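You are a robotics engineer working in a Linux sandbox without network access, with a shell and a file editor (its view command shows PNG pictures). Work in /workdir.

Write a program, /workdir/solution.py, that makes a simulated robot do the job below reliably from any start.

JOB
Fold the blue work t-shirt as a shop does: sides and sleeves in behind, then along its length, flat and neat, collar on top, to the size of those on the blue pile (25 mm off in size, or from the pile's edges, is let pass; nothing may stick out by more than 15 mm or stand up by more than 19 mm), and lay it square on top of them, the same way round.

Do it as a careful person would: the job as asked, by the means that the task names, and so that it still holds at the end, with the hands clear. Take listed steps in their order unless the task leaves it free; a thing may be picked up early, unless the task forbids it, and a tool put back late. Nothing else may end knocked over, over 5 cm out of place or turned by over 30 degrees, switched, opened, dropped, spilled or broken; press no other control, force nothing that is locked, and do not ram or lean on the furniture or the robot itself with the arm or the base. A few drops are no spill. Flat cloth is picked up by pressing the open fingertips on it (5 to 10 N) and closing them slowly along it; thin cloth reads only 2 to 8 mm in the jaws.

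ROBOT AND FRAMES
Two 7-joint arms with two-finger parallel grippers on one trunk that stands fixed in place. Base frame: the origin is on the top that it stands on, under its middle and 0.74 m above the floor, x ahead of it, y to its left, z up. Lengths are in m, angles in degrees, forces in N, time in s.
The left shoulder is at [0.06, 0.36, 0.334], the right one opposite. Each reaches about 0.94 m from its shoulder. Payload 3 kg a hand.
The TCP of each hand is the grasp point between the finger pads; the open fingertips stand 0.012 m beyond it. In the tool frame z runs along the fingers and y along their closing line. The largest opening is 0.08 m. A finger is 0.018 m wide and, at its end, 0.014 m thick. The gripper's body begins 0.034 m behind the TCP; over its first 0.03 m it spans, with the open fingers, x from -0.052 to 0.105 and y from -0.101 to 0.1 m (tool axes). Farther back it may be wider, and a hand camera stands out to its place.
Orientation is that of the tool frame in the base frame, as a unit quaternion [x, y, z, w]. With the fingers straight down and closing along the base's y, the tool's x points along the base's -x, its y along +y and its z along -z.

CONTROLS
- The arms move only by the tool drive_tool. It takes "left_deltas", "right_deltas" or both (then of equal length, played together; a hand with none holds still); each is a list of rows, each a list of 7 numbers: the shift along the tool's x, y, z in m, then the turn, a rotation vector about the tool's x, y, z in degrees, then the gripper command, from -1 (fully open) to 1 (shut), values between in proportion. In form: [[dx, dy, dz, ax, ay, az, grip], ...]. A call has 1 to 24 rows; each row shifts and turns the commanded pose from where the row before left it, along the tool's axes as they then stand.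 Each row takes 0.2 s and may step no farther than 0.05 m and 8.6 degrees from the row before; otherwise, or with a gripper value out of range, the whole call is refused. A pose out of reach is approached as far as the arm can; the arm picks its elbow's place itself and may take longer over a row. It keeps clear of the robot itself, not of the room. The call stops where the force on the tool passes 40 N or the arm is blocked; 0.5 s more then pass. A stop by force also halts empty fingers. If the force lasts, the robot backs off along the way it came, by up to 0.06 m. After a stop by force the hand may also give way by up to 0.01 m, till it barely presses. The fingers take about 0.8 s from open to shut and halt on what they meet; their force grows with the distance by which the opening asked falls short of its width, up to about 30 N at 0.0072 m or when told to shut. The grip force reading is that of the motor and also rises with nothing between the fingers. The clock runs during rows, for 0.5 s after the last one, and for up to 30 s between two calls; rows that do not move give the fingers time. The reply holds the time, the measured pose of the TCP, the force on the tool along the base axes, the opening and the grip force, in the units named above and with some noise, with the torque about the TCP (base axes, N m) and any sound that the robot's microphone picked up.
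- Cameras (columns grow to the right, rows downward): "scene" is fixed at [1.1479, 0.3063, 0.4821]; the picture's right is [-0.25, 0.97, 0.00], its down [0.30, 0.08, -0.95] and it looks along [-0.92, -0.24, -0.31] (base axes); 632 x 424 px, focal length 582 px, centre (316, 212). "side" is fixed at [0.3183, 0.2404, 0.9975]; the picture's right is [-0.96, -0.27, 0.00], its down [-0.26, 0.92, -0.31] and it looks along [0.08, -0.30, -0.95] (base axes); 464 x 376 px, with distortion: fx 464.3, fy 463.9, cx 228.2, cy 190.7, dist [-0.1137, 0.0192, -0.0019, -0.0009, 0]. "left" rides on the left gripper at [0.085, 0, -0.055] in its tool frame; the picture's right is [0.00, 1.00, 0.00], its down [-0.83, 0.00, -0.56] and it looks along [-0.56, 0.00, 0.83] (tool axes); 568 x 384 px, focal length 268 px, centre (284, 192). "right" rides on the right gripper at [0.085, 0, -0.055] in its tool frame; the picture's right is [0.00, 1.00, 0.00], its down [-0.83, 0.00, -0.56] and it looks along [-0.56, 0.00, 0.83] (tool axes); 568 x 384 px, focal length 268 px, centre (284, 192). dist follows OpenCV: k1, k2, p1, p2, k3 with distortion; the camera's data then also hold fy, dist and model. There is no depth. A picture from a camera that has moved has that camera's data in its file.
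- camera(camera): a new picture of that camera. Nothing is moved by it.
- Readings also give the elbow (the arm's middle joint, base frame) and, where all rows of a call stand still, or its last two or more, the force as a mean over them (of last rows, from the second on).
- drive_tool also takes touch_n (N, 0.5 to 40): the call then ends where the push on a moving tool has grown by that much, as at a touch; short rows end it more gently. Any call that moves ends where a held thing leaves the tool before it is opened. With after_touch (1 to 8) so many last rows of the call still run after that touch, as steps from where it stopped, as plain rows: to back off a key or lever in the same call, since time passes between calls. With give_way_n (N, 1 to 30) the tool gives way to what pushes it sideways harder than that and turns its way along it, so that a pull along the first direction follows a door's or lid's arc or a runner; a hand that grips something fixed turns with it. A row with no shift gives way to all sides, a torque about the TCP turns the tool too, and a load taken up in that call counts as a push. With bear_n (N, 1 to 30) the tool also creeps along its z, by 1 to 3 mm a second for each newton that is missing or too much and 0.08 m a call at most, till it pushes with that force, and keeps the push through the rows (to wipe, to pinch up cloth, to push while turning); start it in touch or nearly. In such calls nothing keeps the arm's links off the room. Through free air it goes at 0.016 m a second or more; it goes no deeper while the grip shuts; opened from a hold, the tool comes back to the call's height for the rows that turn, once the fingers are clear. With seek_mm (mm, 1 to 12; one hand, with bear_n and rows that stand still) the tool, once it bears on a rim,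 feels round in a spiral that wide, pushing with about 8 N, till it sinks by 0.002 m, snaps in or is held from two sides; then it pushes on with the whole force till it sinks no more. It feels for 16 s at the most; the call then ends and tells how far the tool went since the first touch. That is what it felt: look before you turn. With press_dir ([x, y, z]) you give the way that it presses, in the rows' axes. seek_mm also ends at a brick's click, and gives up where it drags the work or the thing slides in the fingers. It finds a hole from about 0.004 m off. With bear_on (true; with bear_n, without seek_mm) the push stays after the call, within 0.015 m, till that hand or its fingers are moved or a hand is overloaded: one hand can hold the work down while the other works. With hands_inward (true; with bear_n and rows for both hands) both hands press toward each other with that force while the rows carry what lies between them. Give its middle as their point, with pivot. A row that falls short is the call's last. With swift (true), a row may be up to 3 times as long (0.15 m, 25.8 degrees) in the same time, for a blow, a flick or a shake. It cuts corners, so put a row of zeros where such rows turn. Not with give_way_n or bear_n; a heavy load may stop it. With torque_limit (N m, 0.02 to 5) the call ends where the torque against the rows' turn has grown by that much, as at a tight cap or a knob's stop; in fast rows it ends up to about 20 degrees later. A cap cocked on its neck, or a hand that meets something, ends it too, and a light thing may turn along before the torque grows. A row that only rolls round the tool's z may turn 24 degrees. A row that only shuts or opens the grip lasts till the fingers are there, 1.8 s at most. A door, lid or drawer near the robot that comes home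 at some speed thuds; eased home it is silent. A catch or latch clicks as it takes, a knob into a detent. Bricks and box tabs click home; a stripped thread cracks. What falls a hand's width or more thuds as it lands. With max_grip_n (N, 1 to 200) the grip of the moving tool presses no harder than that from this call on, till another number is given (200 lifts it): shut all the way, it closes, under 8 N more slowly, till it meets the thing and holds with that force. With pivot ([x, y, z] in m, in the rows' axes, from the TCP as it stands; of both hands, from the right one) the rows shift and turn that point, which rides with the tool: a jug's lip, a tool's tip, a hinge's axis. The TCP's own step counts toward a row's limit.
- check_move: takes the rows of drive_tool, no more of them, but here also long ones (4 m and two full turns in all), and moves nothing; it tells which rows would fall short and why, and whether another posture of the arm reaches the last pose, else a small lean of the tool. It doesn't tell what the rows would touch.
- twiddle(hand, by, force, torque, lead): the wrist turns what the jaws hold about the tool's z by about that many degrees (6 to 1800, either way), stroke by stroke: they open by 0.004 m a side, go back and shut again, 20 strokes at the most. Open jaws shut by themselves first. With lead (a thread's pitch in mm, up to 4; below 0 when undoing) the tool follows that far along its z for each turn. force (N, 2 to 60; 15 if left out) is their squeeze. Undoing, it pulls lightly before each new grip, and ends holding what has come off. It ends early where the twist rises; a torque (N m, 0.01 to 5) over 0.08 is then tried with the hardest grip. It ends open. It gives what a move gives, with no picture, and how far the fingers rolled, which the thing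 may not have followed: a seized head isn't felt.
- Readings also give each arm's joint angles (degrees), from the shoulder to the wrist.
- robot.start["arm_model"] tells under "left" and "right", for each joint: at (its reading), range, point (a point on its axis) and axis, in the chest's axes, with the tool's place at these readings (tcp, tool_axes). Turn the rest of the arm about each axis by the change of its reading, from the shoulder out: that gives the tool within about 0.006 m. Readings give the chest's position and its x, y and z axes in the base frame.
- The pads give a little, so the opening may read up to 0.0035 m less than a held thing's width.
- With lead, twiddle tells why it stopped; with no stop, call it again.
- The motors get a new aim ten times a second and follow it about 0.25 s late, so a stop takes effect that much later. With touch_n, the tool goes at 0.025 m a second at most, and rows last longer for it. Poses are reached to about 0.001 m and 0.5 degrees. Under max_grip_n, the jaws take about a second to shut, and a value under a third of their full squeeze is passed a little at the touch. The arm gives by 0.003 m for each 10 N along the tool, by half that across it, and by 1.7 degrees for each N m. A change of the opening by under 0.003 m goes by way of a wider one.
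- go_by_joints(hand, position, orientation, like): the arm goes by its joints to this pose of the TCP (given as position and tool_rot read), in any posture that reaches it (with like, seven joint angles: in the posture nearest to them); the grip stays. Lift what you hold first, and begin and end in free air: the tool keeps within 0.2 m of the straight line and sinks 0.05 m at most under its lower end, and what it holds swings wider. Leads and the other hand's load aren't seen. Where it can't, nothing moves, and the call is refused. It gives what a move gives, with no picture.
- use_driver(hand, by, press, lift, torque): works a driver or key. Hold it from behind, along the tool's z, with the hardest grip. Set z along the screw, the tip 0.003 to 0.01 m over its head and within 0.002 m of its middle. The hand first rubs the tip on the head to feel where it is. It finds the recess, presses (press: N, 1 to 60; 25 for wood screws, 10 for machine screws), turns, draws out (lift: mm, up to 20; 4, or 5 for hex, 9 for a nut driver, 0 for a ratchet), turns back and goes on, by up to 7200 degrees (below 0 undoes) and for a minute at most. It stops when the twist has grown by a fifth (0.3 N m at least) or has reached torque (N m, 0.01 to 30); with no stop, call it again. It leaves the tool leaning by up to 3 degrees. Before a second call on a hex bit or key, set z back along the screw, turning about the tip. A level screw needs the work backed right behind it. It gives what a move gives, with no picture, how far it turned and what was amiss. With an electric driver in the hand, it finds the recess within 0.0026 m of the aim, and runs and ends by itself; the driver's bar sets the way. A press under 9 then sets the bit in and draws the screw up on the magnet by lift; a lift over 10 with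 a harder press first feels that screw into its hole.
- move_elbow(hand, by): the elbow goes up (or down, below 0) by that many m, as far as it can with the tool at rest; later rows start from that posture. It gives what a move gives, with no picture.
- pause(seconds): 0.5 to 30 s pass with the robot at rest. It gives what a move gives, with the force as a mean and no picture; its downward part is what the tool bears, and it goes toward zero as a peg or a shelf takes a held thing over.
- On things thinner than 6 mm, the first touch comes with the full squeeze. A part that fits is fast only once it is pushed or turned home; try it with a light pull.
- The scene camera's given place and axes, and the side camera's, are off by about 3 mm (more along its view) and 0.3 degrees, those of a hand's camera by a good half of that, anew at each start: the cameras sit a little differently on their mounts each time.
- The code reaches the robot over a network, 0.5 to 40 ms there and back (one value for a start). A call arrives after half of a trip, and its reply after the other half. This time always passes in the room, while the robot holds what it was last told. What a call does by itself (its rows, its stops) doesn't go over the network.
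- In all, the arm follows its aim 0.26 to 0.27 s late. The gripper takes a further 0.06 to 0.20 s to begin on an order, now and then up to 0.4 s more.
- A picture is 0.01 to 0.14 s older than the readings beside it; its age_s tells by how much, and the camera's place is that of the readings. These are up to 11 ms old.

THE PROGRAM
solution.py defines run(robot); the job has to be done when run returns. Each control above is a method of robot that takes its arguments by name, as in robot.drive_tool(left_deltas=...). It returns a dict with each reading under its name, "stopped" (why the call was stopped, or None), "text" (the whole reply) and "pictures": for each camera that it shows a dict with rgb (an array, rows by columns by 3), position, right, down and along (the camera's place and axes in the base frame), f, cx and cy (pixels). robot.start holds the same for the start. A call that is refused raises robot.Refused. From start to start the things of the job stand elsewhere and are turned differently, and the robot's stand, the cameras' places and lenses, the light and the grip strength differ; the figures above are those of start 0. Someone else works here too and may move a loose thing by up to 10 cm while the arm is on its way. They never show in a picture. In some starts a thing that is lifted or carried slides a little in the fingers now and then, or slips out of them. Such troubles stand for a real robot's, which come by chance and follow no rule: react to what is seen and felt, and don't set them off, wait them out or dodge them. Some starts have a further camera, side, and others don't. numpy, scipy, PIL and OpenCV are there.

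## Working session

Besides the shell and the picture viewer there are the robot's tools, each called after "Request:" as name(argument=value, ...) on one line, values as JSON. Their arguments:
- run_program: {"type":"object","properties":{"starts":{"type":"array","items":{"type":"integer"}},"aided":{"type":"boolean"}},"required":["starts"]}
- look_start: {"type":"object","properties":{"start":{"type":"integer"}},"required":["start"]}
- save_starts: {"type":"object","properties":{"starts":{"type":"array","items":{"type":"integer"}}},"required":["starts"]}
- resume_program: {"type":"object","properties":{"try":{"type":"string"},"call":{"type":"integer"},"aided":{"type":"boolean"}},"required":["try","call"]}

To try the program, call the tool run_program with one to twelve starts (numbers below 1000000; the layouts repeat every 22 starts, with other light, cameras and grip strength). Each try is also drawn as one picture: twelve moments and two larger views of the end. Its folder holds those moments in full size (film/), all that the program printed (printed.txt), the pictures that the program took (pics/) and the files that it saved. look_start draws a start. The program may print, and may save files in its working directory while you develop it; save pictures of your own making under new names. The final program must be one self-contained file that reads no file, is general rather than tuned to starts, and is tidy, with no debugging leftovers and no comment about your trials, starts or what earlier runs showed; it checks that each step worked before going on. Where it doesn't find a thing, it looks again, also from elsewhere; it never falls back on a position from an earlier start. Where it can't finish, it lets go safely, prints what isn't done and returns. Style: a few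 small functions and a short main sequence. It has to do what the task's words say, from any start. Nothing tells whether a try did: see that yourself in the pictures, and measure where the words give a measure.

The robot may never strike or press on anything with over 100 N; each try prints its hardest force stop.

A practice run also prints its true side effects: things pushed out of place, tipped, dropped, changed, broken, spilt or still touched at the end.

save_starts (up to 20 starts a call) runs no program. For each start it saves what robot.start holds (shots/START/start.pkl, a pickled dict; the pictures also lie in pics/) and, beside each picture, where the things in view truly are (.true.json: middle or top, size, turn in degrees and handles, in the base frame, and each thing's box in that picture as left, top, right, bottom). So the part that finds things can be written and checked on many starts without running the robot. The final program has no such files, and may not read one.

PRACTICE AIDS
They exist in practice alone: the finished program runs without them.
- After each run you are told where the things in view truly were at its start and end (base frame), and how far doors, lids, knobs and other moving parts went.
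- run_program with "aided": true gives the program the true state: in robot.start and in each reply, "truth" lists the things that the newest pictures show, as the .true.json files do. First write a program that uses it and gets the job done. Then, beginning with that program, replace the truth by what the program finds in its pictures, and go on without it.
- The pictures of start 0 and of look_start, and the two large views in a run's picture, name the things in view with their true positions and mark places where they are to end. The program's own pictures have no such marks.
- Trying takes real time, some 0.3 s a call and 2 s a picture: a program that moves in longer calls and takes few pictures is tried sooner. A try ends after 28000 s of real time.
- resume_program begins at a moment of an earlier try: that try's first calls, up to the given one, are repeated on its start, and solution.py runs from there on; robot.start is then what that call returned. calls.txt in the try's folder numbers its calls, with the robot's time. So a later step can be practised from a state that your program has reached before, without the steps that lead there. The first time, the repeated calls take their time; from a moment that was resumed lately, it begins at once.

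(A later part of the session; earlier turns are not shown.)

View /workdir/pics/a.png

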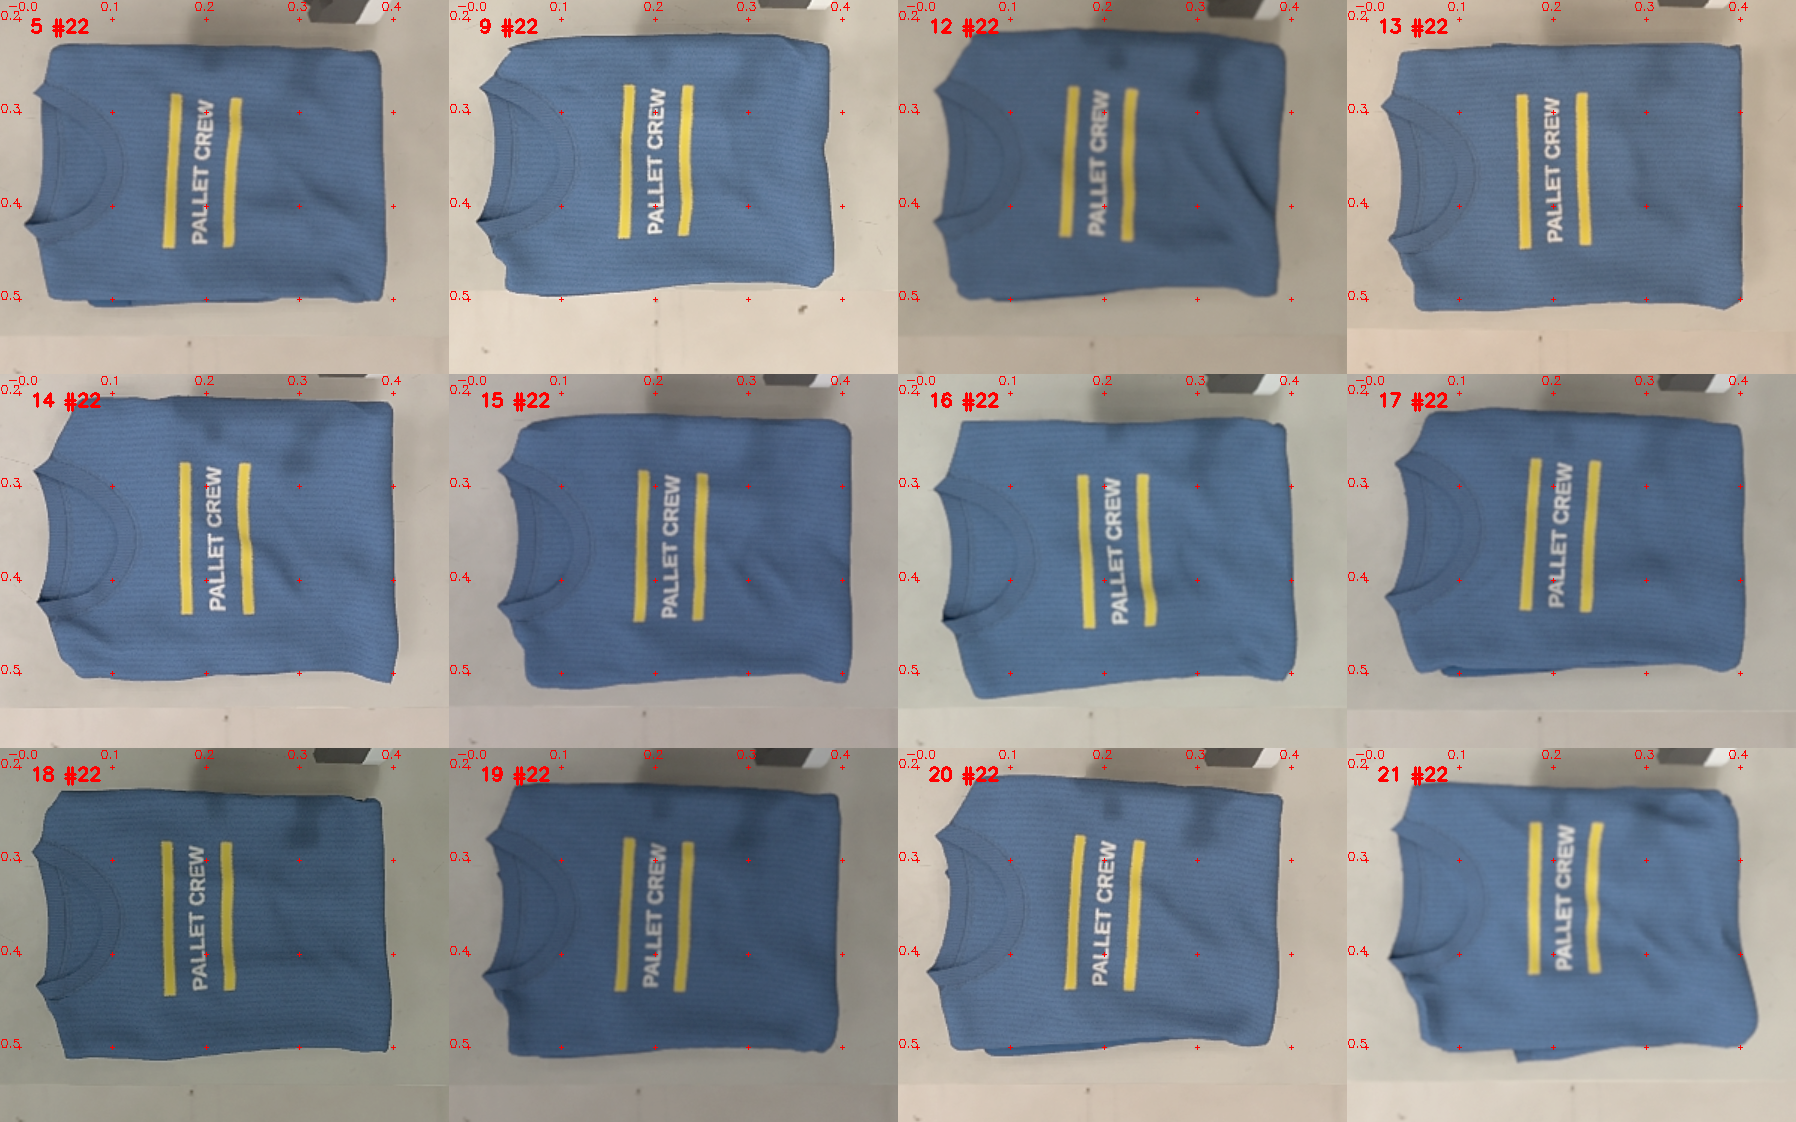

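View /workdir/pics/c.png

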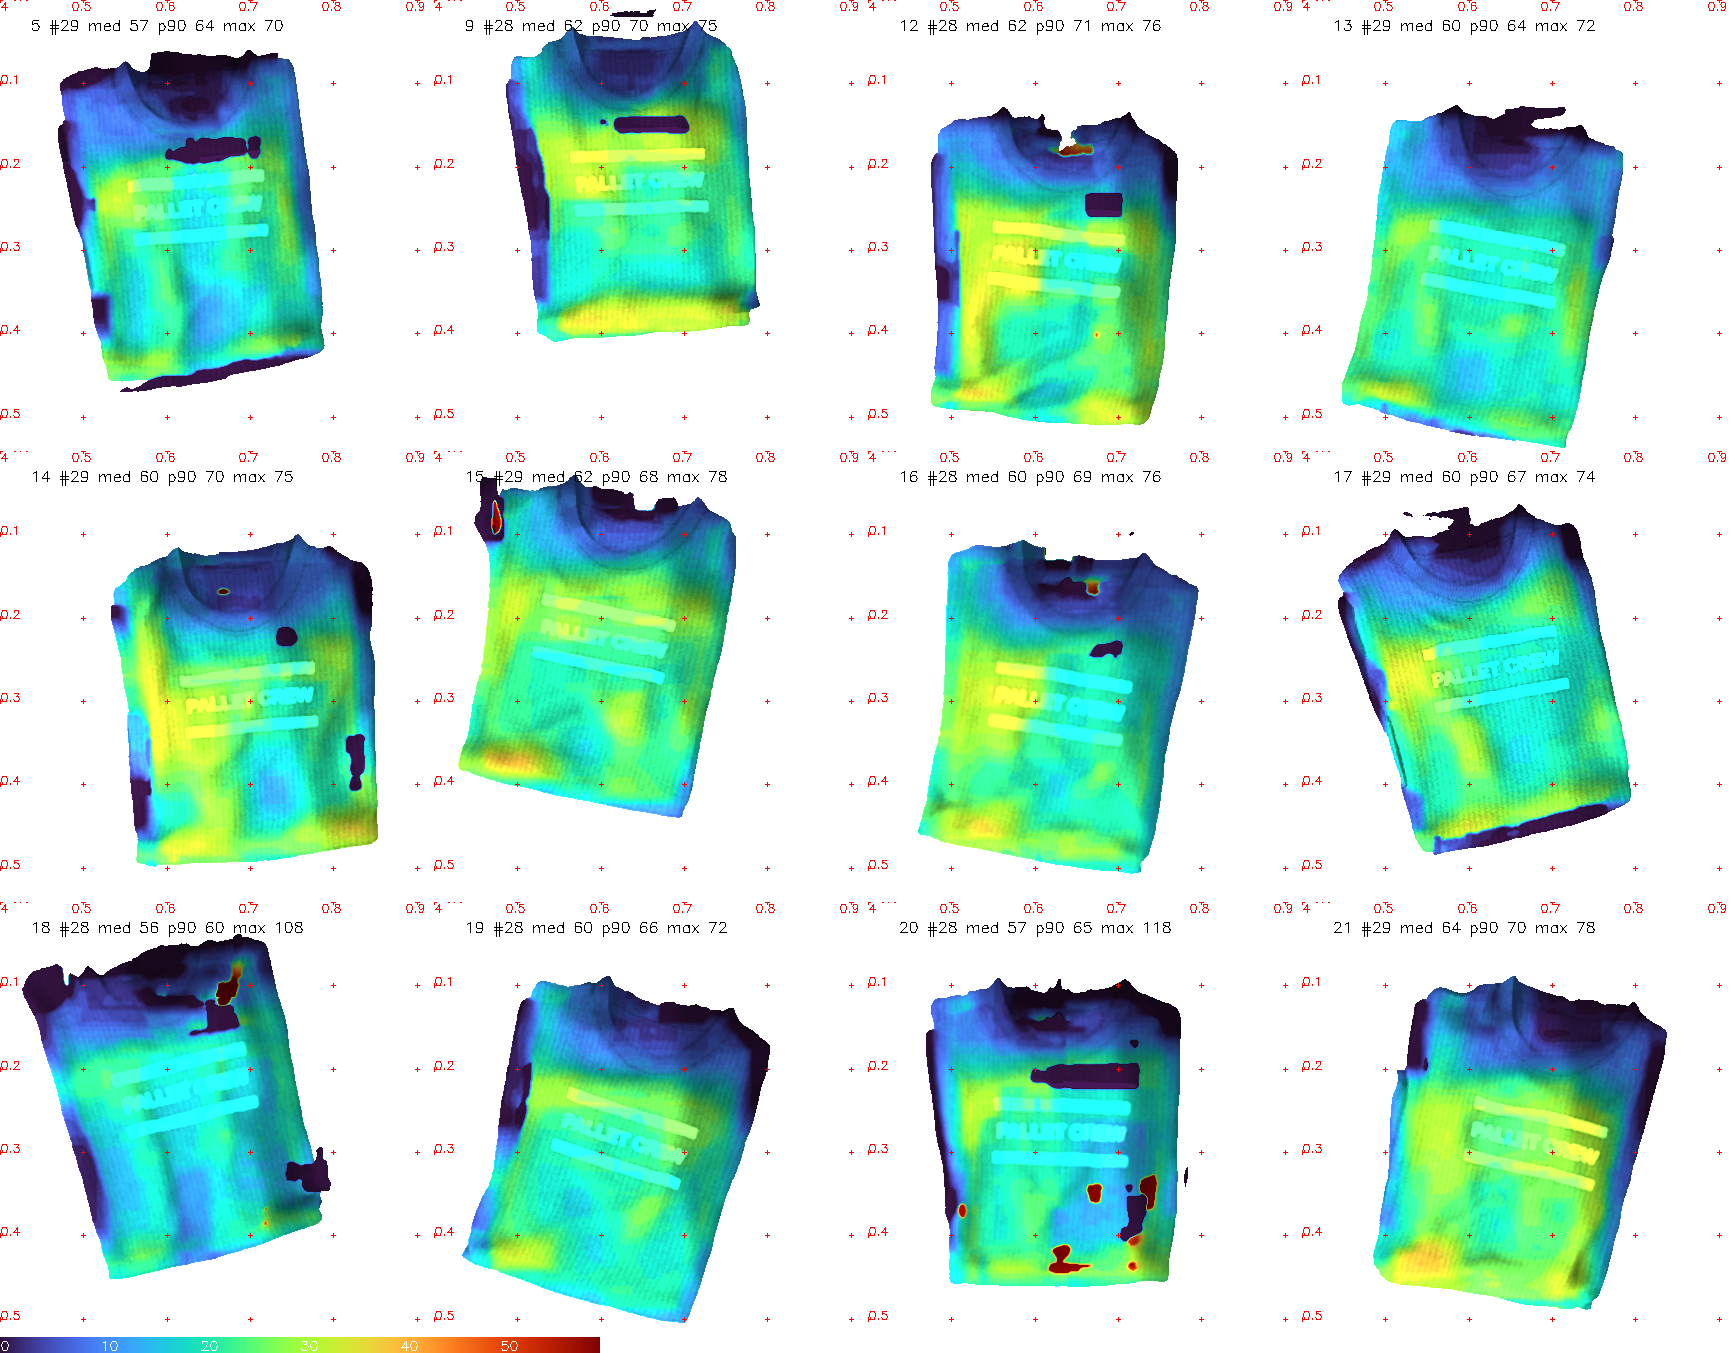

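View /workdir/pics/b.png

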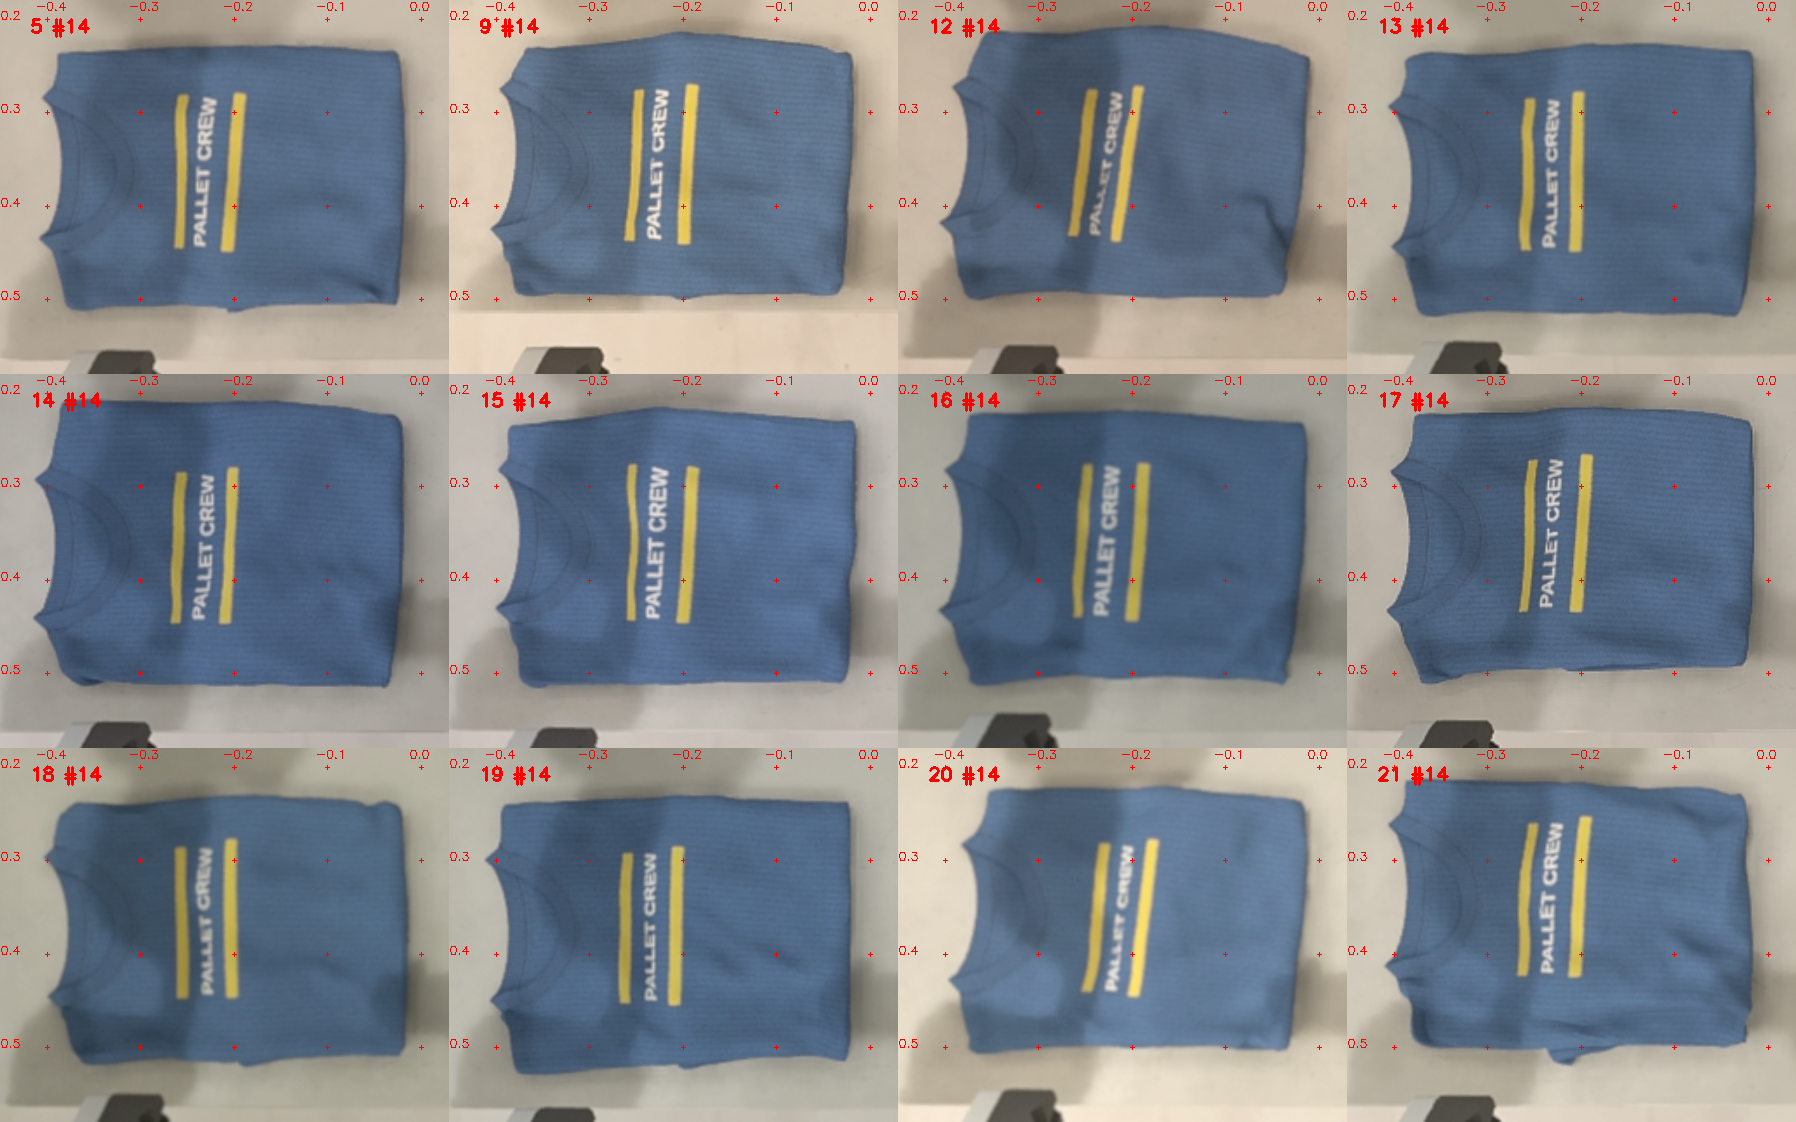

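View /workdir/pics/d.png

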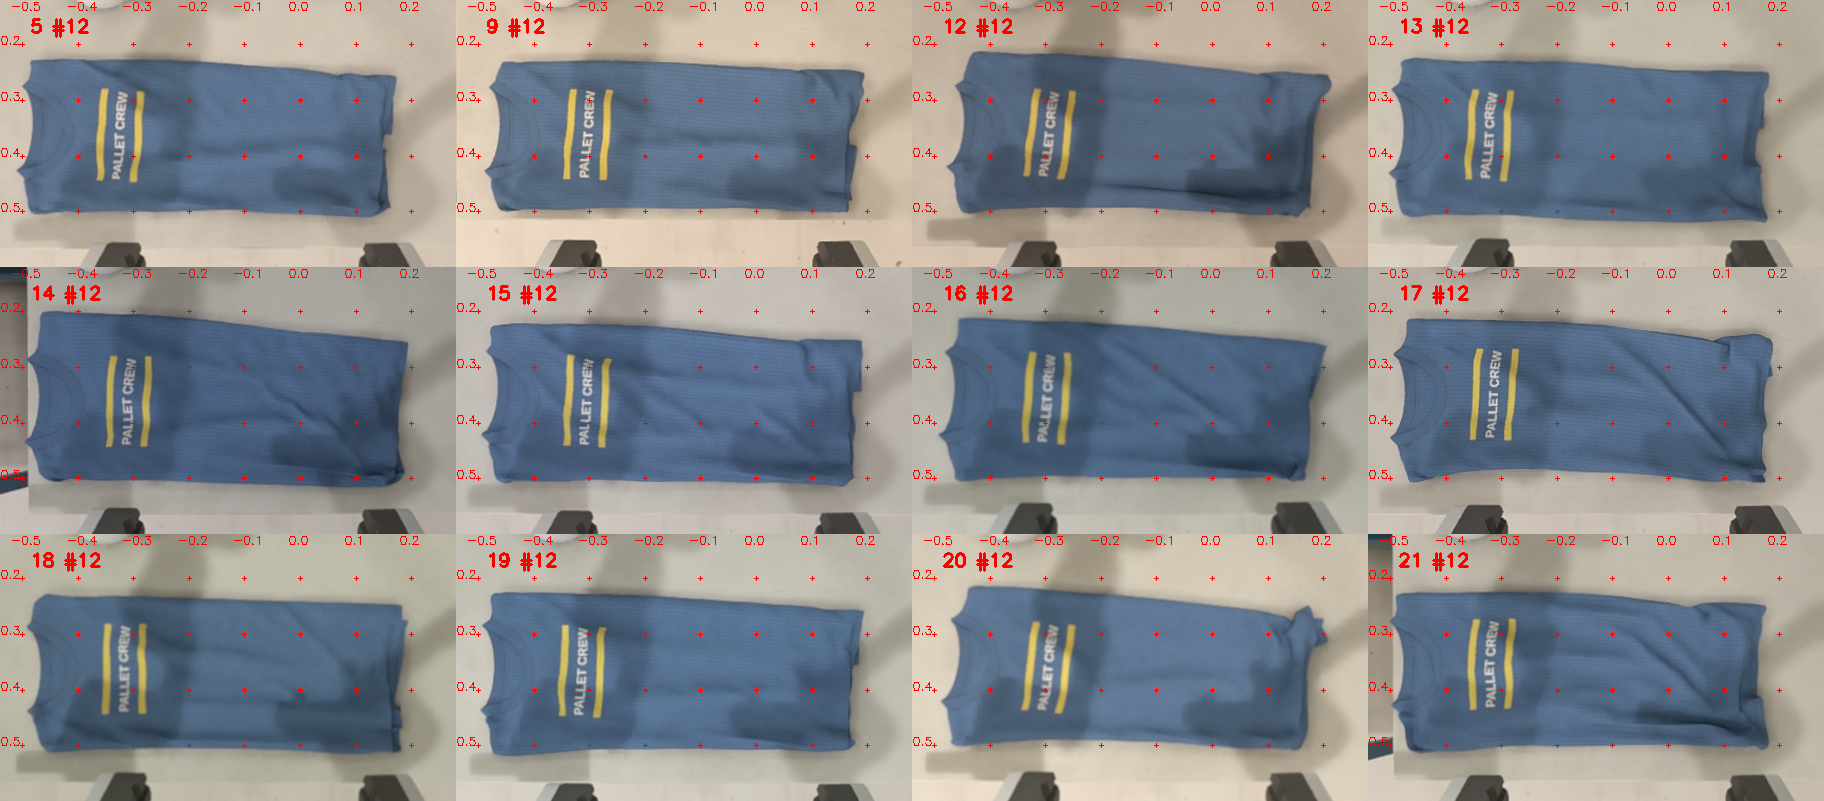

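```bash
cd /workdir && for s in 5 9 12 13 14 15 16 17 18 19 20 21; do d=runs/029_start$s; echo "== $(head -1 $d/log.txt)"; grep -A3 -E "pic [0-9]+ (left fold_length|left see_packet|right check_stack)" $d/log.txt | grep -E "^ +box" | cut -c1-100; done; cat runs/029_start5/log.txt | cut -c1-210 | head -90
```

```text
== 5 {}
    box [ 0.368 -0.169] 88.757 0.663 0.27
    box [ 0.369 -0.212] 90.732 0.388 0.278
    box [ 0.369 -0.212] 90.719 0.388 0.278
    box [0.367 0.202] 89.624 0.386 0.278
== 9 {'RELAX': 0.008, 'HEM_OFF': 0.09}
    box [ 0.368 -0.148] 88.078 0.661 0.265
    box [ 0.356 -0.211] 89.104 0.38 0.277
    box [ 0.356 -0.211] 89.106 0.38 0.278
    box [0.355 0.2  ] 91.598 0.381 0.275
== 12 {'RELAX': 0.008}
    box [ 0.368 -0.136] 86.407 0.655 0.277
    box [ 0.353 -0.207] 86.724 0.378 0.29
    box [ 0.352 -0.207] 86.746 0.378 0.289
    box [0.357 0.207] 88.883 0.371 0.289
== 13 {'COLLAR_W': 0.006, 'HEM_W': -0.018}
    box [ 0.374 -0.16 ] 88.681 0.666 0.279
    box [ 0.371 -0.209] 90.158 0.388 0.286
    box [ 0.371 -0.208] 90.046 0.388 0.286
    box [0.369 0.213] 91.292 0.383 0.281
== 14 {'COLLAR_W': 0.006, 'HEM_W': -0.018, 'RELAX': 0.008, 'LIFT': 0.22}
    box [ 0.363 -0.152] 87.287 0.674 0.297
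    box [ 0.36  -0.217] 88.119 0.394 0.306
    box [ 0.36  -0.216] 88.084 0.395 0.306
    box [0.357 0.213] 89.422 0.389 0.303
== 15 {'LIFT': 0.25, 'DRAG_Z': 0.13}
    box [ 0.368 -0.151] 88.748 0.672 0.28
    box [ 0.365 -0.207] 90.446 0.383 0.294
    box [ 0.365 -0.207] 90.496 0.383 0.294
    box [0.368 0.223] 90.969 0.381 0.292
== 16 {'RELAX': 0.008, 'LIFT': 0.24}
    box [ 0.368 -0.146] 86.952 0.671 0.283
    box [ 0.364 -0.209] 88.554 0.386 0.289
    box [ 0.364 -0.21 ] 88.601 0.387 0.289
    box [0.372 0.214] 92.175 0.381 0.293
== 17 {'RELAX': 0.015, 'DRAG_Z': 0.13}
    box [ 0.36  -0.156] 88.355 0.672 0.275
    box [ 0.357 -0.211] 90.925 0.392 0.281
    box [ 0.357 -0.212] 90.91 0.393 0.282
    box [0.361 0.216] 89.293 0.385 0.285
== 18 {'SHOULDER': 0.128, 'TENSION': 1.8}
    box [ 0.373 -0.151] 89.424 0.669 0.274
    box [ 0.373 -0.207] 91.564 0.384 0.283
    box [ 0.373 -0.207] 91.559 0.384 0.282
    box [0.367 0.208] 91.2 0.381 0.289
== 19 {'COLLAR_W': 0.006, 'HEM_W': -0.03, 'SHOULDER': 0.142, 'RELAX': 0.008}
    box [ 0.374 -0.152] 89.043 0.673 0.284
    box [ 0.377 -0.213] 91.489 0.388 0.291
    box [ 0.377 -0.214] 91.504 0.389 0.291
    box [0.365 0.209] 89.342 0.38 0.293
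== 20 {'RELAX': 0.008, 'LIFT': 0.21, 'DRAG_Z': 0.19}
    box [ 0.37  -0.144] 86.411 0.665 0.274
    box [ 0.363 -0.203] 87.855 0.373 0.282
    box [ 0.364 -0.203] 87.931 0.373 0.281
    box [0.361 0.203] 88.054 0.374 0.297
== 21 {'RELAX': 0.015, 'HEM_OFF': 0.11, 'COLLAR_W': 0.006}
    box [ 0.366 -0.161] 90.21 0.666 0.281
    box [ 0.358 -0.212] 89.728 0.389 0.288
    box [ 0.358 -0.213] 89.808 0.389 0.288
    box [0.362 0.22 ] 91.991 0.39 0.296
5 {}
[1 2s 2.1] __init__:360 J l[0.39,0.66,0.48] F w80.1 q[-17,-3,-16,99,-20,112,-35]
  pic 0 left __init__:360 ('top', 0.058)
    box [0.268 0.625] 7.948 0.352 0.277
[3 5s 4.5] slide_out:447 J l[0.52,0.44,0.25] F w80.1 q[-4,-8,-6,140,-1,47,-39]
[4 7s 6.4] slide_out:449 J r[0.4,0.05,0.42] F w80.2 q[37,11,5,92,22,103,42]
  pic 1 right slide_out:449 ('top', 0.058) ([0.264, 0.624, 0.029], 97.0) ([0.25, 0.61, 0.009], 95.0)
    find_collar [0.153 0.153] -25.0
[6 26s 9.6] slide_out:460  l[0.394,0.163,0.032] F w0.0 q[11,18,13,154,-28,9,72] r[0.218,-0.085,0.033] F w0.0 q[54,13,0,167,-21,0,30]
[7 61s 10.9] slide_out:462  l[0.393,0.162,0.026] F w0.0 q[13,20,11,154,-30,8,73]
[8 115s 12.7] slide_out:462  r[0.219,-0.084,0.016] F w0.0 q[59,18,-4,166,-21,-3,31]
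[9 189s 14.8] slide_out:463  l[0.493,0.116,0.025] F[-1,2,2] w0.0 q[11,29,15,135,-24,19,66] r[0.319,-0.13,0.016] F[0,0,4] w0.0 q[35,19,0,161,-26,0,16]
[10 229s 18.6] slide_out:464  l[0.55,0.34,0.16] F w50.4 q[-15,7,17,139,-3,34,25] r[0.4,0.05,0.42] F w79.8 q[15,12,29,92,18,102,45]
  pic 2 right slide_out:449 ('top', 0.058) ([0.264, 0.624, 0.029], 97.0) ([0.25, 0.61, 0.009], 95.0)
    find_collar [0.245 0.109] -24.5
[12 234s 22.1] spread:482 J l[0.393,0.225,0.13] F w50.4 q[53,-8,-34,164,-11,24,-85]
[13 237s 25.2] spread:483  l[0.361,0.226,0.06] F w50.4 q[53,7,-23,166,24,7,-108] r[0.238,-0.031,0.059] F w50.1 q[30,12,25,159,-27,11,15]
  pic 3 left confirm:265 ('top', 0.058) ([0.25, 0.61, 0.009], 95.0) ([0.264, 0.624, 0.029], 97.0)
  pic 4 right confirm:265 ('top', 0.058) ([0.25, 0.61, 0.009], 95.0) ([0.264, 0.624, 0.029], 97.0)
[16 240s 26.4] spread:486  l[0.351,0.225,0.035] F w50.4 q[41,13,-6,165,39,2,-118] r[0.228,-0.032,0.034] F w50.1 q[39,17,15,157,-36,7,24]
[17 269s 28.3] spread:487  l[0.351,0.224,0.016] F w50.4 q[32,18,4,163,44,-2,-123] r[0.227,-0.03,0.015] F w50.1 q[45,21,9,155,-41,5,29]
[18 430s 34.5] spread:487  l[0.351,0.224,0.015] F[1,0,6] w4.1 q[32,19,4,163,44,-2,-122] r[0.228,-0.03,0.015] F[2,1,6] w6.6 q[45,21,8,155,-42,4,29]
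[19 555s 39.5] spread:489  l[0.18,0.025,0.685] F w2.9 q[34,-26,22,88,10,116,69] r[0.458,0.075,0.686] F w2.2 q[28,0,9,77,35,84,-152]
[20 567s 40.4] spread:491  l[0.18,0.024,0.685] F w2.9 q[34,-26,22,88,10,116,69] r[0.458,0.074,0.687] F w2.2 q[28,0,9,77,35,84,-151]
[21 633s 43.5] spread:492  l[0.233,-0.279,0.339] F w2.9 q[36,11,39,115,-9,32,90] r[0.515,-0.228,0.341] F w2.2 q[15,-13,0,132,6,61,-178]
[22 664s 44.9] spread:493  l[0.233,-0.279,0.339] F w50.5 q[36,11,39,115,-9,32,90]
[23 722s 48.0] spread:494  l[0.471,0.122,0.402] F w80.1 q[14,5,10,100,13,106,25] r[0.529,-0.362,0.218] F w2.2 q[7,-4,-8,142,0,42,-180]
  pic 5 left take_hem:509 ('top', 0.218)
[25 770s 51.5] take_hem:511  l[0.414,0.08,0.036] F w60.1 q[26,22,10,144,-16,15,-30]
[26 785s 52.6] take_hem:512  l[0.414,0.079,0.017] F[0,0,3] w60.1 q[27,26,8,143,-18,12,-28]
[27 830s 56.0] take_hem:512  l[0.415,0.079,0.017] F[0,-1,5] w4.0 q[26,26,8,143,-18,11,-29]
[28 906s 60.1] fold_sides:529  l[0.498,0.12,0.538] F w3.9 q[9,-7,17,95,4,96,-64] r[0.481,-0.441,0.536] F w2.2 q[5,-19,-12,107,-4,96,-187]
  pic 6 scene fold_sides:529 ('top', 0.552)
[30 948s 62.5] fold_sides:530  l[0.497,0.151,0.537] F[1,-4,-1] w3.9 q[8,-10,15,98,5,96,-67] r[0.479,-0.474,0.54] F[0,3,-1] w2.2 q[1,-18,-13,106,-5,97,-191]
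  pic 7 scene fold_sides:530 ('top', 0.549)
[32 1004s 65.5] fold_sides:532  l[0.22,0.153,0.261] F[-1,-4,-1] w3.5 q[16,-22,17,152,27,91,-70] r[0.2,-0.474,0.283] F[0,3,-1] w2.2 q[-3,-37,-18,160,-20,102,-188]
  pic 8 scene fold_sides:532 ('top', 0.292)
[34 1077s 68.8] fold_sides:533  l[0.474,0.153,0.022] F[-1,-3,0] w3.4 q[19,25,6,142,-11,13,-55] r[0.479,-0.475,0.023] F[-1,3,2] w2.2 q[-9,23,-4,147,8,10,-201]
  pic 9 scene fold_sides:533 ('top', 0.036)
[36 1114s 70.5] fold_sides:538  l[0.494,0.154,0.023] F w39.6 q[17,27,6,139,-11,15,-57] r[0.481,-0.497,0.024] F w40.6 q[-17,23,-1,146,0,11,-198]
  pic 10 scene fold_sides:538 ('top', 0.028)
[38 1133s 74.1] fold_sides:539  l[0.45,-0.09,0.42] F w79.9 q[30,25,15,72,18,108,46] r[0.548,-0.48,0.201] F w60.3 q[-23,4,9,136,-1,41,-194]
  pic 11 scene fold_sides:539 ('top', 0.028)
  pic 12 left fold_length:558 ('top', 0.028)
[41 1138s 76.3] fold_length:558  l[0.451,0.011,0.418] F w79.9 q[23,12,12,90,17,106,36]
  pic 13 left fold_length:558 ('top', 0.028)
    box [ 0.368 -0.169] 88.757 0.663 0.27
[43 1143s 80.7] fold_length:561 J l[0.262,-0.116,0.15] F w79.9 q[63,11,3,135,2,32,-115]
[44 1147s 83.7] fold_length:562  l[0.263,-0.116,0.04] F w59.8 q[64,27,2,133,2,20,-116] r[0.467,-0.12,0.041] F w60.3 q[5,26,22,134,-9,32,-146]
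[45 1159s 84.8] fold_length:563  l[0.263,-0.117,0.02] F w59.8 q[64,30,2,132,2,18,-116] r[0.467,-0.12,0.02] F w60.3 q[6,30,21,133,-11,29,-145]
[46 1309s 91.0] fold_length:563  l[0.263,-0.119,0.017] F[-1,1,7] w6.4 q[64,31,2,131,1,17,-115] r[0.467,-0.12,0.018] F[0,0,6] w7.5 q[6,30,21,133,-11,29,-145]
[47 1395s 93.3] fold_length:566  l[0.259,-0.322,0.228] F w6.3 q[57,28,17,104,14,31,-120] r[0.464,-0.328,0.226] F w7.2 q[-17,-5,21,138,3,66,-178]
[48 1504s 96.6] fold_length:567  l[0.262,-0.044,0.033] F w6.3 q[60,22,3,145,-4,13,-113] r[0.472,-0.048,0.035] F w7.3 q[10,32,24,126,-14,33,-136]
[49 1535s 97.9] let_go:552  l[0.262,-0.027,0.033] F w36.6 q[58,21,3,147,-5,12,-114] r[0.472,-0.032,0.034] F w36.3 q[11,34,24,124,-14,34,-135]
[50 1554s 99.5] let_go:553  l[0.263,-0.014,0.092] F w36.6 q[55,9,6,151,-3,20,-116] r[0.474,-0.022,0.094] F w36.3 q[9,27,29,124,-10,41,-136]
[51 1557s 102.6] fold_length:569  l[0.36,0.018,0.25] F w80.1 q[46,-9,3,142,1,47,-102] r[0.621,-0.501,0.179] F w79.7 q[-29,17,15,121,-7,43,-189]
[52 1562s 106.8] see_packet:574 J l[0.451,-0.09,0.42] F w80.1 q[41,25,-1,71,23,110,43]
  pic 14 left see_packet:574 ('top', 0.047)
[54 1564s 108.2] see_packet:574  l[0.453,0.01,0.421] F w80.1 q[37,12,-4,89,20,108,34]
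  pic 15 left see_packet:574 ('top', 0.047)
    box [ 0.369 -0.212] 90.732 0.388 0.278
[56 1568s 111.0] fetch:414 J l[0.398,0.625,0.48] F w80.1 q[-26,-5,-3,101,-17,113,-32]
  pic 16 left fetch:414 ('top', 0.047)
    box [0.268 0.625] 7.896 0.352 0.277
    GOAL 90 [0.161 0.8  ] 55
[58 1572s 113.8] push:401 J l[0.387,0.447,0.15] F w80.1 q[-13,-14,0,166,-30,29,-69]
  pic 17 left confirm:265 ('top', 0.047) ([0.264, 0.624, 0.029], 97.0) ([0.25, 0.61, 0.009], 95.0)
[60 1575s 115.6] push:404  l[0.387,0.448,0.017] F w80.1 q[-15,18,-5,155,-75,13,-28]
[61 1582s 119.5] push:406  l[0.388,0.655,0.017] F w80.1 q[-38,25,-6,143,-48,15,-54]
[62 1589s 123.3] push:406  l[0.369,0.768,0.019] F w80.1 q[-49,30,-4,130,-31,24,-58]
[63 1592s 125.0] push:407  l[0.369,0.769,0.15] F w80.1 q[-51,12,1,133,-23,39,-67]
[64 1594s 127.4] push:408 J l[0.32,0.72,0.48] F w80.1 q[-43,-6,1,104,-23,107,-45]
  pic 18 left push:408 ('top', 0.047)
    box [0.152 0.797] 54.593 0.355 0.279
    GOAL -90 [0.375 0.73 ] 90
[66 1598s 130.0] push:401 J l[-0.042,0.855,0.15] F w80.1 q[-101,14,-3,128,13,50,31]
[67 1600s 131.7] push:404  l[-0.042,0.855,0.018] F w80.1 q[-102,32,-1,126,17,35,26]
[68 1608s 135.7] push:406  l[0.104,0.723,0.019] F w80.1 q[-98,20,16,154,44,12,38]
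[69 1614s 139.2] push:406  l[0.187,0.665,0.017] F w80.1 q[-107,25,44,156,80,-5,34]
[70 1617s 141.5] push:407  l[0.189,0.67,0.151] F w80.1 q[-99,-18,34,167,48,31,72]
[71 1620s 145.3] push:408 J l[0.505,0.72,0.48] F w80.1 q[-31,26,0,60,-20,122,-38]
  pic 19 left push:408 ('top', 0.047)
    box [0.37  0.736] 93.298 0.354 0.277
    GOAL 180 [0.369 0.208] 90
[73 1624s 148.6] push:401 J l[0.365,0.973,0.15] F w80.1 q[-62,36,-2,95,1,50,29]
[74 1626s 150.3] push:404  l[0.365,0.971,0.019] F w80.1 q[-61,50,-2,92,3,38,28]
[75 1633s 154.3] push:406  l[0.374,0.759,0.018] F w80.1 q[-50,30,-2,133,2,17,39]
[76 1641s 158.1] push:406  l[0.378,0.551,0.017] F w80.0 q[-28,20,-2,158,6,3,56]
[77 1647s 161.8] push:406  l[0.379,0.438,0.017] F w80.1 q[-12,17,1,165,13,-2,67]
[78 1649s 163.4] push:407  l[0.387,0.439,0.151] F w80.1 q[-6,-15,-8,167,-5,28,80]
```

```bash
cd /workdir && ls runs/029_start5 runs/029_start5/pics | head -40; cat runs/029_start5/printed.txt; tail -n +91 runs/029_start5/log.txt | cut -c1-210; for s in 5 9 12 13 14 15 16 17 18 19 20 21; do d=runs/029_start$s; grep -B3 -E "pic 21 " $d/log.txt | grep -E "box|pic 20" | cut -c1-140; done
```

```text
runs/029_start5:
calls.txt
film
film.png
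log.txt
pics
printed.txt
solution.py

runs/029_start5/pics:
000_left.json
000_left.png
000_right.json
000_right.png
000_scene.json
000_scene.png
000_side.json
000_side.png
002_left.json
002_left.png
006_right.json
006_right.png
014_right.json
014_right.png
018_left.json
018_left.png
019_right.json
019_right.png
031_left.json
031_left.png
037_scene.json
037_scene.png
039_scene.json
039_scene.png
041_scene.json
041_scene.png
043_scene.json
043_scene.png
045_scene.json
045_scene.png
[79 1652s 166.4] push:408 J l[0.499,0.207,0.48] F w80.1 q[12,6,3,88,9,119,17]
  pic 20 left push:408 ('top', 0.047)
    box [0.373 0.21 ] 93.16 0.353 0.277
[81 1655s 168.7] see_packet:574 J l[0.451,-0.09,0.421] F w80.1 q[40,24,1,72,22,109,44]
  pic 21 left see_packet:574 ('top', 0.047)
    box [ 0.369 -0.212] 90.719 0.388 0.278
[83 1661s 174.9] lay_on_pile:590 J l[0.573,0.031,0.151] F w80.1 q[31,28,0,106,6,55,-152]
[84 1663s 178.0] lay_on_pile:591 J r[0.262,-0.046,0.149] F w79.7 q[56,-8,1,161,0,28,-123]
[85 1666s 179.9] lay_on_pile:592  l[0.472,-0.048,0.05] F w80.1 q[39,34,4,114,7,40,-143] r[0.263,-0.046,0.049] F w79.7 q[55,13,1,159,-2,8,-122]
[86 1694s 181.4] lay_on_pile:593  l[0.473,-0.048,0.024] F w80.1 q[39,38,5,113,6,37,-143] r[0.264,-0.046,0.025] F w79.8 q[56,18,1,158,-3,4,-121]
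[87 1807s 184.9] lay_on_pile:593  l[0.472,-0.049,0.021] F[0,-1,6] w7.8 q[38,38,5,113,6,37,-143] r[0.264,-0.046,0.021] F[0,0,5] w10.5 q[57,19,0,158,-3,3,-120]
[88 1963s 189.5] lay_on_pile:594  l[0.469,0.351,0.072] F w7.2 q[13,16,-12,140,5,43,-182] r[0.26,0.345,0.07] F w10.1 q[66,50,9,85,6,41,-114]
[89 2002s 190.8] let_go:552  l[0.465,0.369,0.072] F w36.0 q[12,16,-12,141,4,43,-184] r[0.258,0.364,0.068] F w36.2 q[67,54,8,78,5,44,-112]
[90 2031s 192.4] let_go:553  l[0.466,0.382,0.131] F w36.0 q[11,7,-14,141,1,52,-184] r[0.258,0.374,0.129] F w36.3 q[67,49,9,76,4,50,-110]
[91 2034s 195.2] lay_on_pile:596  l[0.601,0.551,0.248] F w79.7 q[1,11,-21,119,5,52,-173] r[0.28,0.136,0.401] F w80.1 q[69,-8,6,123,-37,61,-88]
  pic 22 right check_stack:603 ('top', 0.075) ([0.374, 0.209, 0.029], -178.0) ([0.38, 0.199, 0.009], -179.0)
[93 2037s 196.6] check_stack:603  r[0.279,0.037,0.401] F w80.1 q[71,-25,0,139,-38,60,-91]
  pic 23 right check_stack:603 ('top', 0.075) ([0.374, 0.209, 0.029], -178.0) ([0.38, 0.199, 0.009], -179.0)
    box [0.367 0.202] 89.624 0.386 0.278
[95 2041s 199.7] check_stack:605 J r[0.52,-0.44,0.249] F w80.1 q[-7,-7,-3,140,0,47,-40]
[96 2047s 204.9] put_back:428 J l[0.503,0.21,0.48] F w79.7 q[20,6,-7,87,10,120,16]
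  pic 24 left put_back:428 ('top', 0.075)
    box [0.364 0.202] 90.519 0.4 0.298
    GOAL 0 [0.39  0.727] 90
[98 2050s 207.3] push:401 J l[0.355,-0.034,0.15] F w79.7 q[52,13,4,130,-11,50,-26]
[99 2052s 209.1] push:404  l[0.355,-0.034,0.018] F w79.7 q[54,30,0,128,-15,34,-22]
[100 2161s 213.1] push:406  l[0.361,0.179,0.018] F[0,-3,0] w79.7 q[44,18,-12,155,-29,16,-29]
[101 2294s 216.8] push:406  l[0.37,0.383,0.018] F w79.7 q[36,21,-41,163,-52,0,-41]
[102 2423s 220.6] push:406  l[0.377,0.494,0.017] F w79.7 q[19,26,-44,159,-58,-5,-53]
[103 2429s 222.9] push:407  l[0.379,0.493,0.149] F w79.7 q[16,-17,-41,165,-50,31,-71]
[104 2433s 226.8] push:408 J l[0.52,0.72,0.48] F w79.7 q[-29,30,-2,54,-20,124,-38]
  pic 25 left push:408 ('top', 0.075)
    box [0.378 0.718] 89.345 0.393 0.298
    GOAL 90 [0.157 0.8  ] 55
[106 2437s 230.0] push:401 J l[0.57,0.65,0.15] F w79.7 q[-27,26,-1,109,-8,58,-24]
[107 2439s 231.7] push:404  l[0.569,0.649,0.017] F w79.7 q[-27,41,-1,107,-8,45,-22]
[108 2536s 235.5] push:406  l[0.373,0.634,0.017] F w79.6 q[-31,23,-9,145,-24,21,-36]
[109 2625s 239.0] push:406  l[0.272,0.638,0.016] F w79.7 q[-28,20,-25,157,-46,8,-41]
[110 2628s 240.6] push:407  l[0.271,0.638,0.148] F w79.7 q[-30,-12,-21,163,-34,34,-57]
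[111 2630s 243.1] push:408 J l[0.32,0.72,0.48] F w79.7 q[-41,-6,-1,104,-23,107,-44]
  pic 26 left push:408 ('top', 0.074)
    box [0.139 0.802] 53.278 0.392 0.301
    GOAL -90 [0.268 0.625] 9.9
[113 2635s 246.0] push:401 J l[0.027,0.973,0.15] F w79.7 q[-93,29,-3,104,14,57,39]
[114 2636s 247.8] push:404  l[0.027,0.974,0.018] F w79.7 q[-94,44,-1,102,16,45,36]
[115 2722s 251.5] push:406  l[0.205,0.889,0.017] F w79.7 q[-81,36,5,117,11,38,34]
[116 2782s 255.3] push:406  l[0.304,0.823,0.018] F w79.7 q[-74,34,9,122,4,36,31]
[117 2784s 256.9] push:407  l[0.305,0.824,0.151] F w79.7 q[-73,17,9,123,7,51,31]
[118 2785s 259.1] push:408 J l[0.398,0.626,0.48] F w79.7 q[-27,-5,-2,101,-17,113,-32]
  pic 27 left push:408 ('top', 0.074)
    box [0.241 0.631] 9.939 0.394 0.295
    GOAL 0 [0.268 0.625] 9.9
[120 2788s 262.1] push:401 J l[-0.01,0.688,0.15] F w79.7 q[-102,-14,-3,166,26,32,63]
[121 2789s 264.1] push:404  l[-0.005,0.663,0.017] F w79.7 q[-96,16,0,159,75,14,19]
[122 2802s 266.8] push:406  l[0.027,0.658,0.017] F w79.7 q[-95,16,5,160,82,12,18]
[123 2803s 268.4] push:407  l[0.024,0.694,0.15] F w79.7 q[-100,-14,1,166,29,31,67]
[124 2805s 271.4] push:408 J l[0.398,0.625,0.48] F w79.7 q[-35,-4,6,101,-17,113,-32]
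  pic 28 left push:408 ('top', 0.074)
    box [0.253 0.633] 8.497 0.393 0.295
[126 2807s 272.9]   l[0.398,0.666,0.419] F w79.7 q[-36,-1,3,106,-18,104,-33]
  pic 29 left  ('top', 0.074) ([0.266, 0.626, 0.029], 100.0) ([0.258, 0.618, 0.009], 99.0)
[128 2809s 274.3]   l[0.396,0.565,0.418] F w79.7 q[-25,-10,1,115,-13,106,-24]
  pic 30 left  ('top', 0.074) ([0.266, 0.626, 0.029], 100.0) ([0.258, 0.618, 0.009], 99.0)
  pic 20 left push:408 ('top', 0.047)
    box [0.373 0.21 ] 93.16 0.353 0.277
  pic 20 left push:408 ('top', 0.045)
    box [0.363 0.205] 93.479 0.352 0.276
  pic 20 left push:408 ('top', 0.055)
    box [0.365 0.212] 93.309 0.351 0.275
  pic 20 left push:408 ('top', 0.045)
    box [0.372 0.219] 92.94 0.353 0.277
  pic 20 left push:408 ('top', 0.046)
    box [0.368 0.215] 93.603 0.356 0.278
  pic 20 left push:408 ('top', 0.049)
    box [0.369 0.221] 92.553 0.356 0.278
  pic 20 left push:408 ('top', 0.047)
    box [0.373 0.214] 93.364 0.354 0.277
  pic 20 left push:408 ('top', 0.048)
    box [0.363 0.217] 92.798 0.358 0.281
  pic 20 left push:408 ('top', 0.041)
    box [0.371 0.214] 92.746 0.35 0.274
  pic 20 left push:408 ('top', 0.044)
    box [0.376 0.211] 92.76 0.355 0.278
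  pic 20 left push:408 ('top', 0.048)
    box [0.371 0.208] 93.366 0.35 0.273
  pic 20 left push:408 ('top', 0.046)
    box [0.368 0.213] 93.001 0.355 0.277
```

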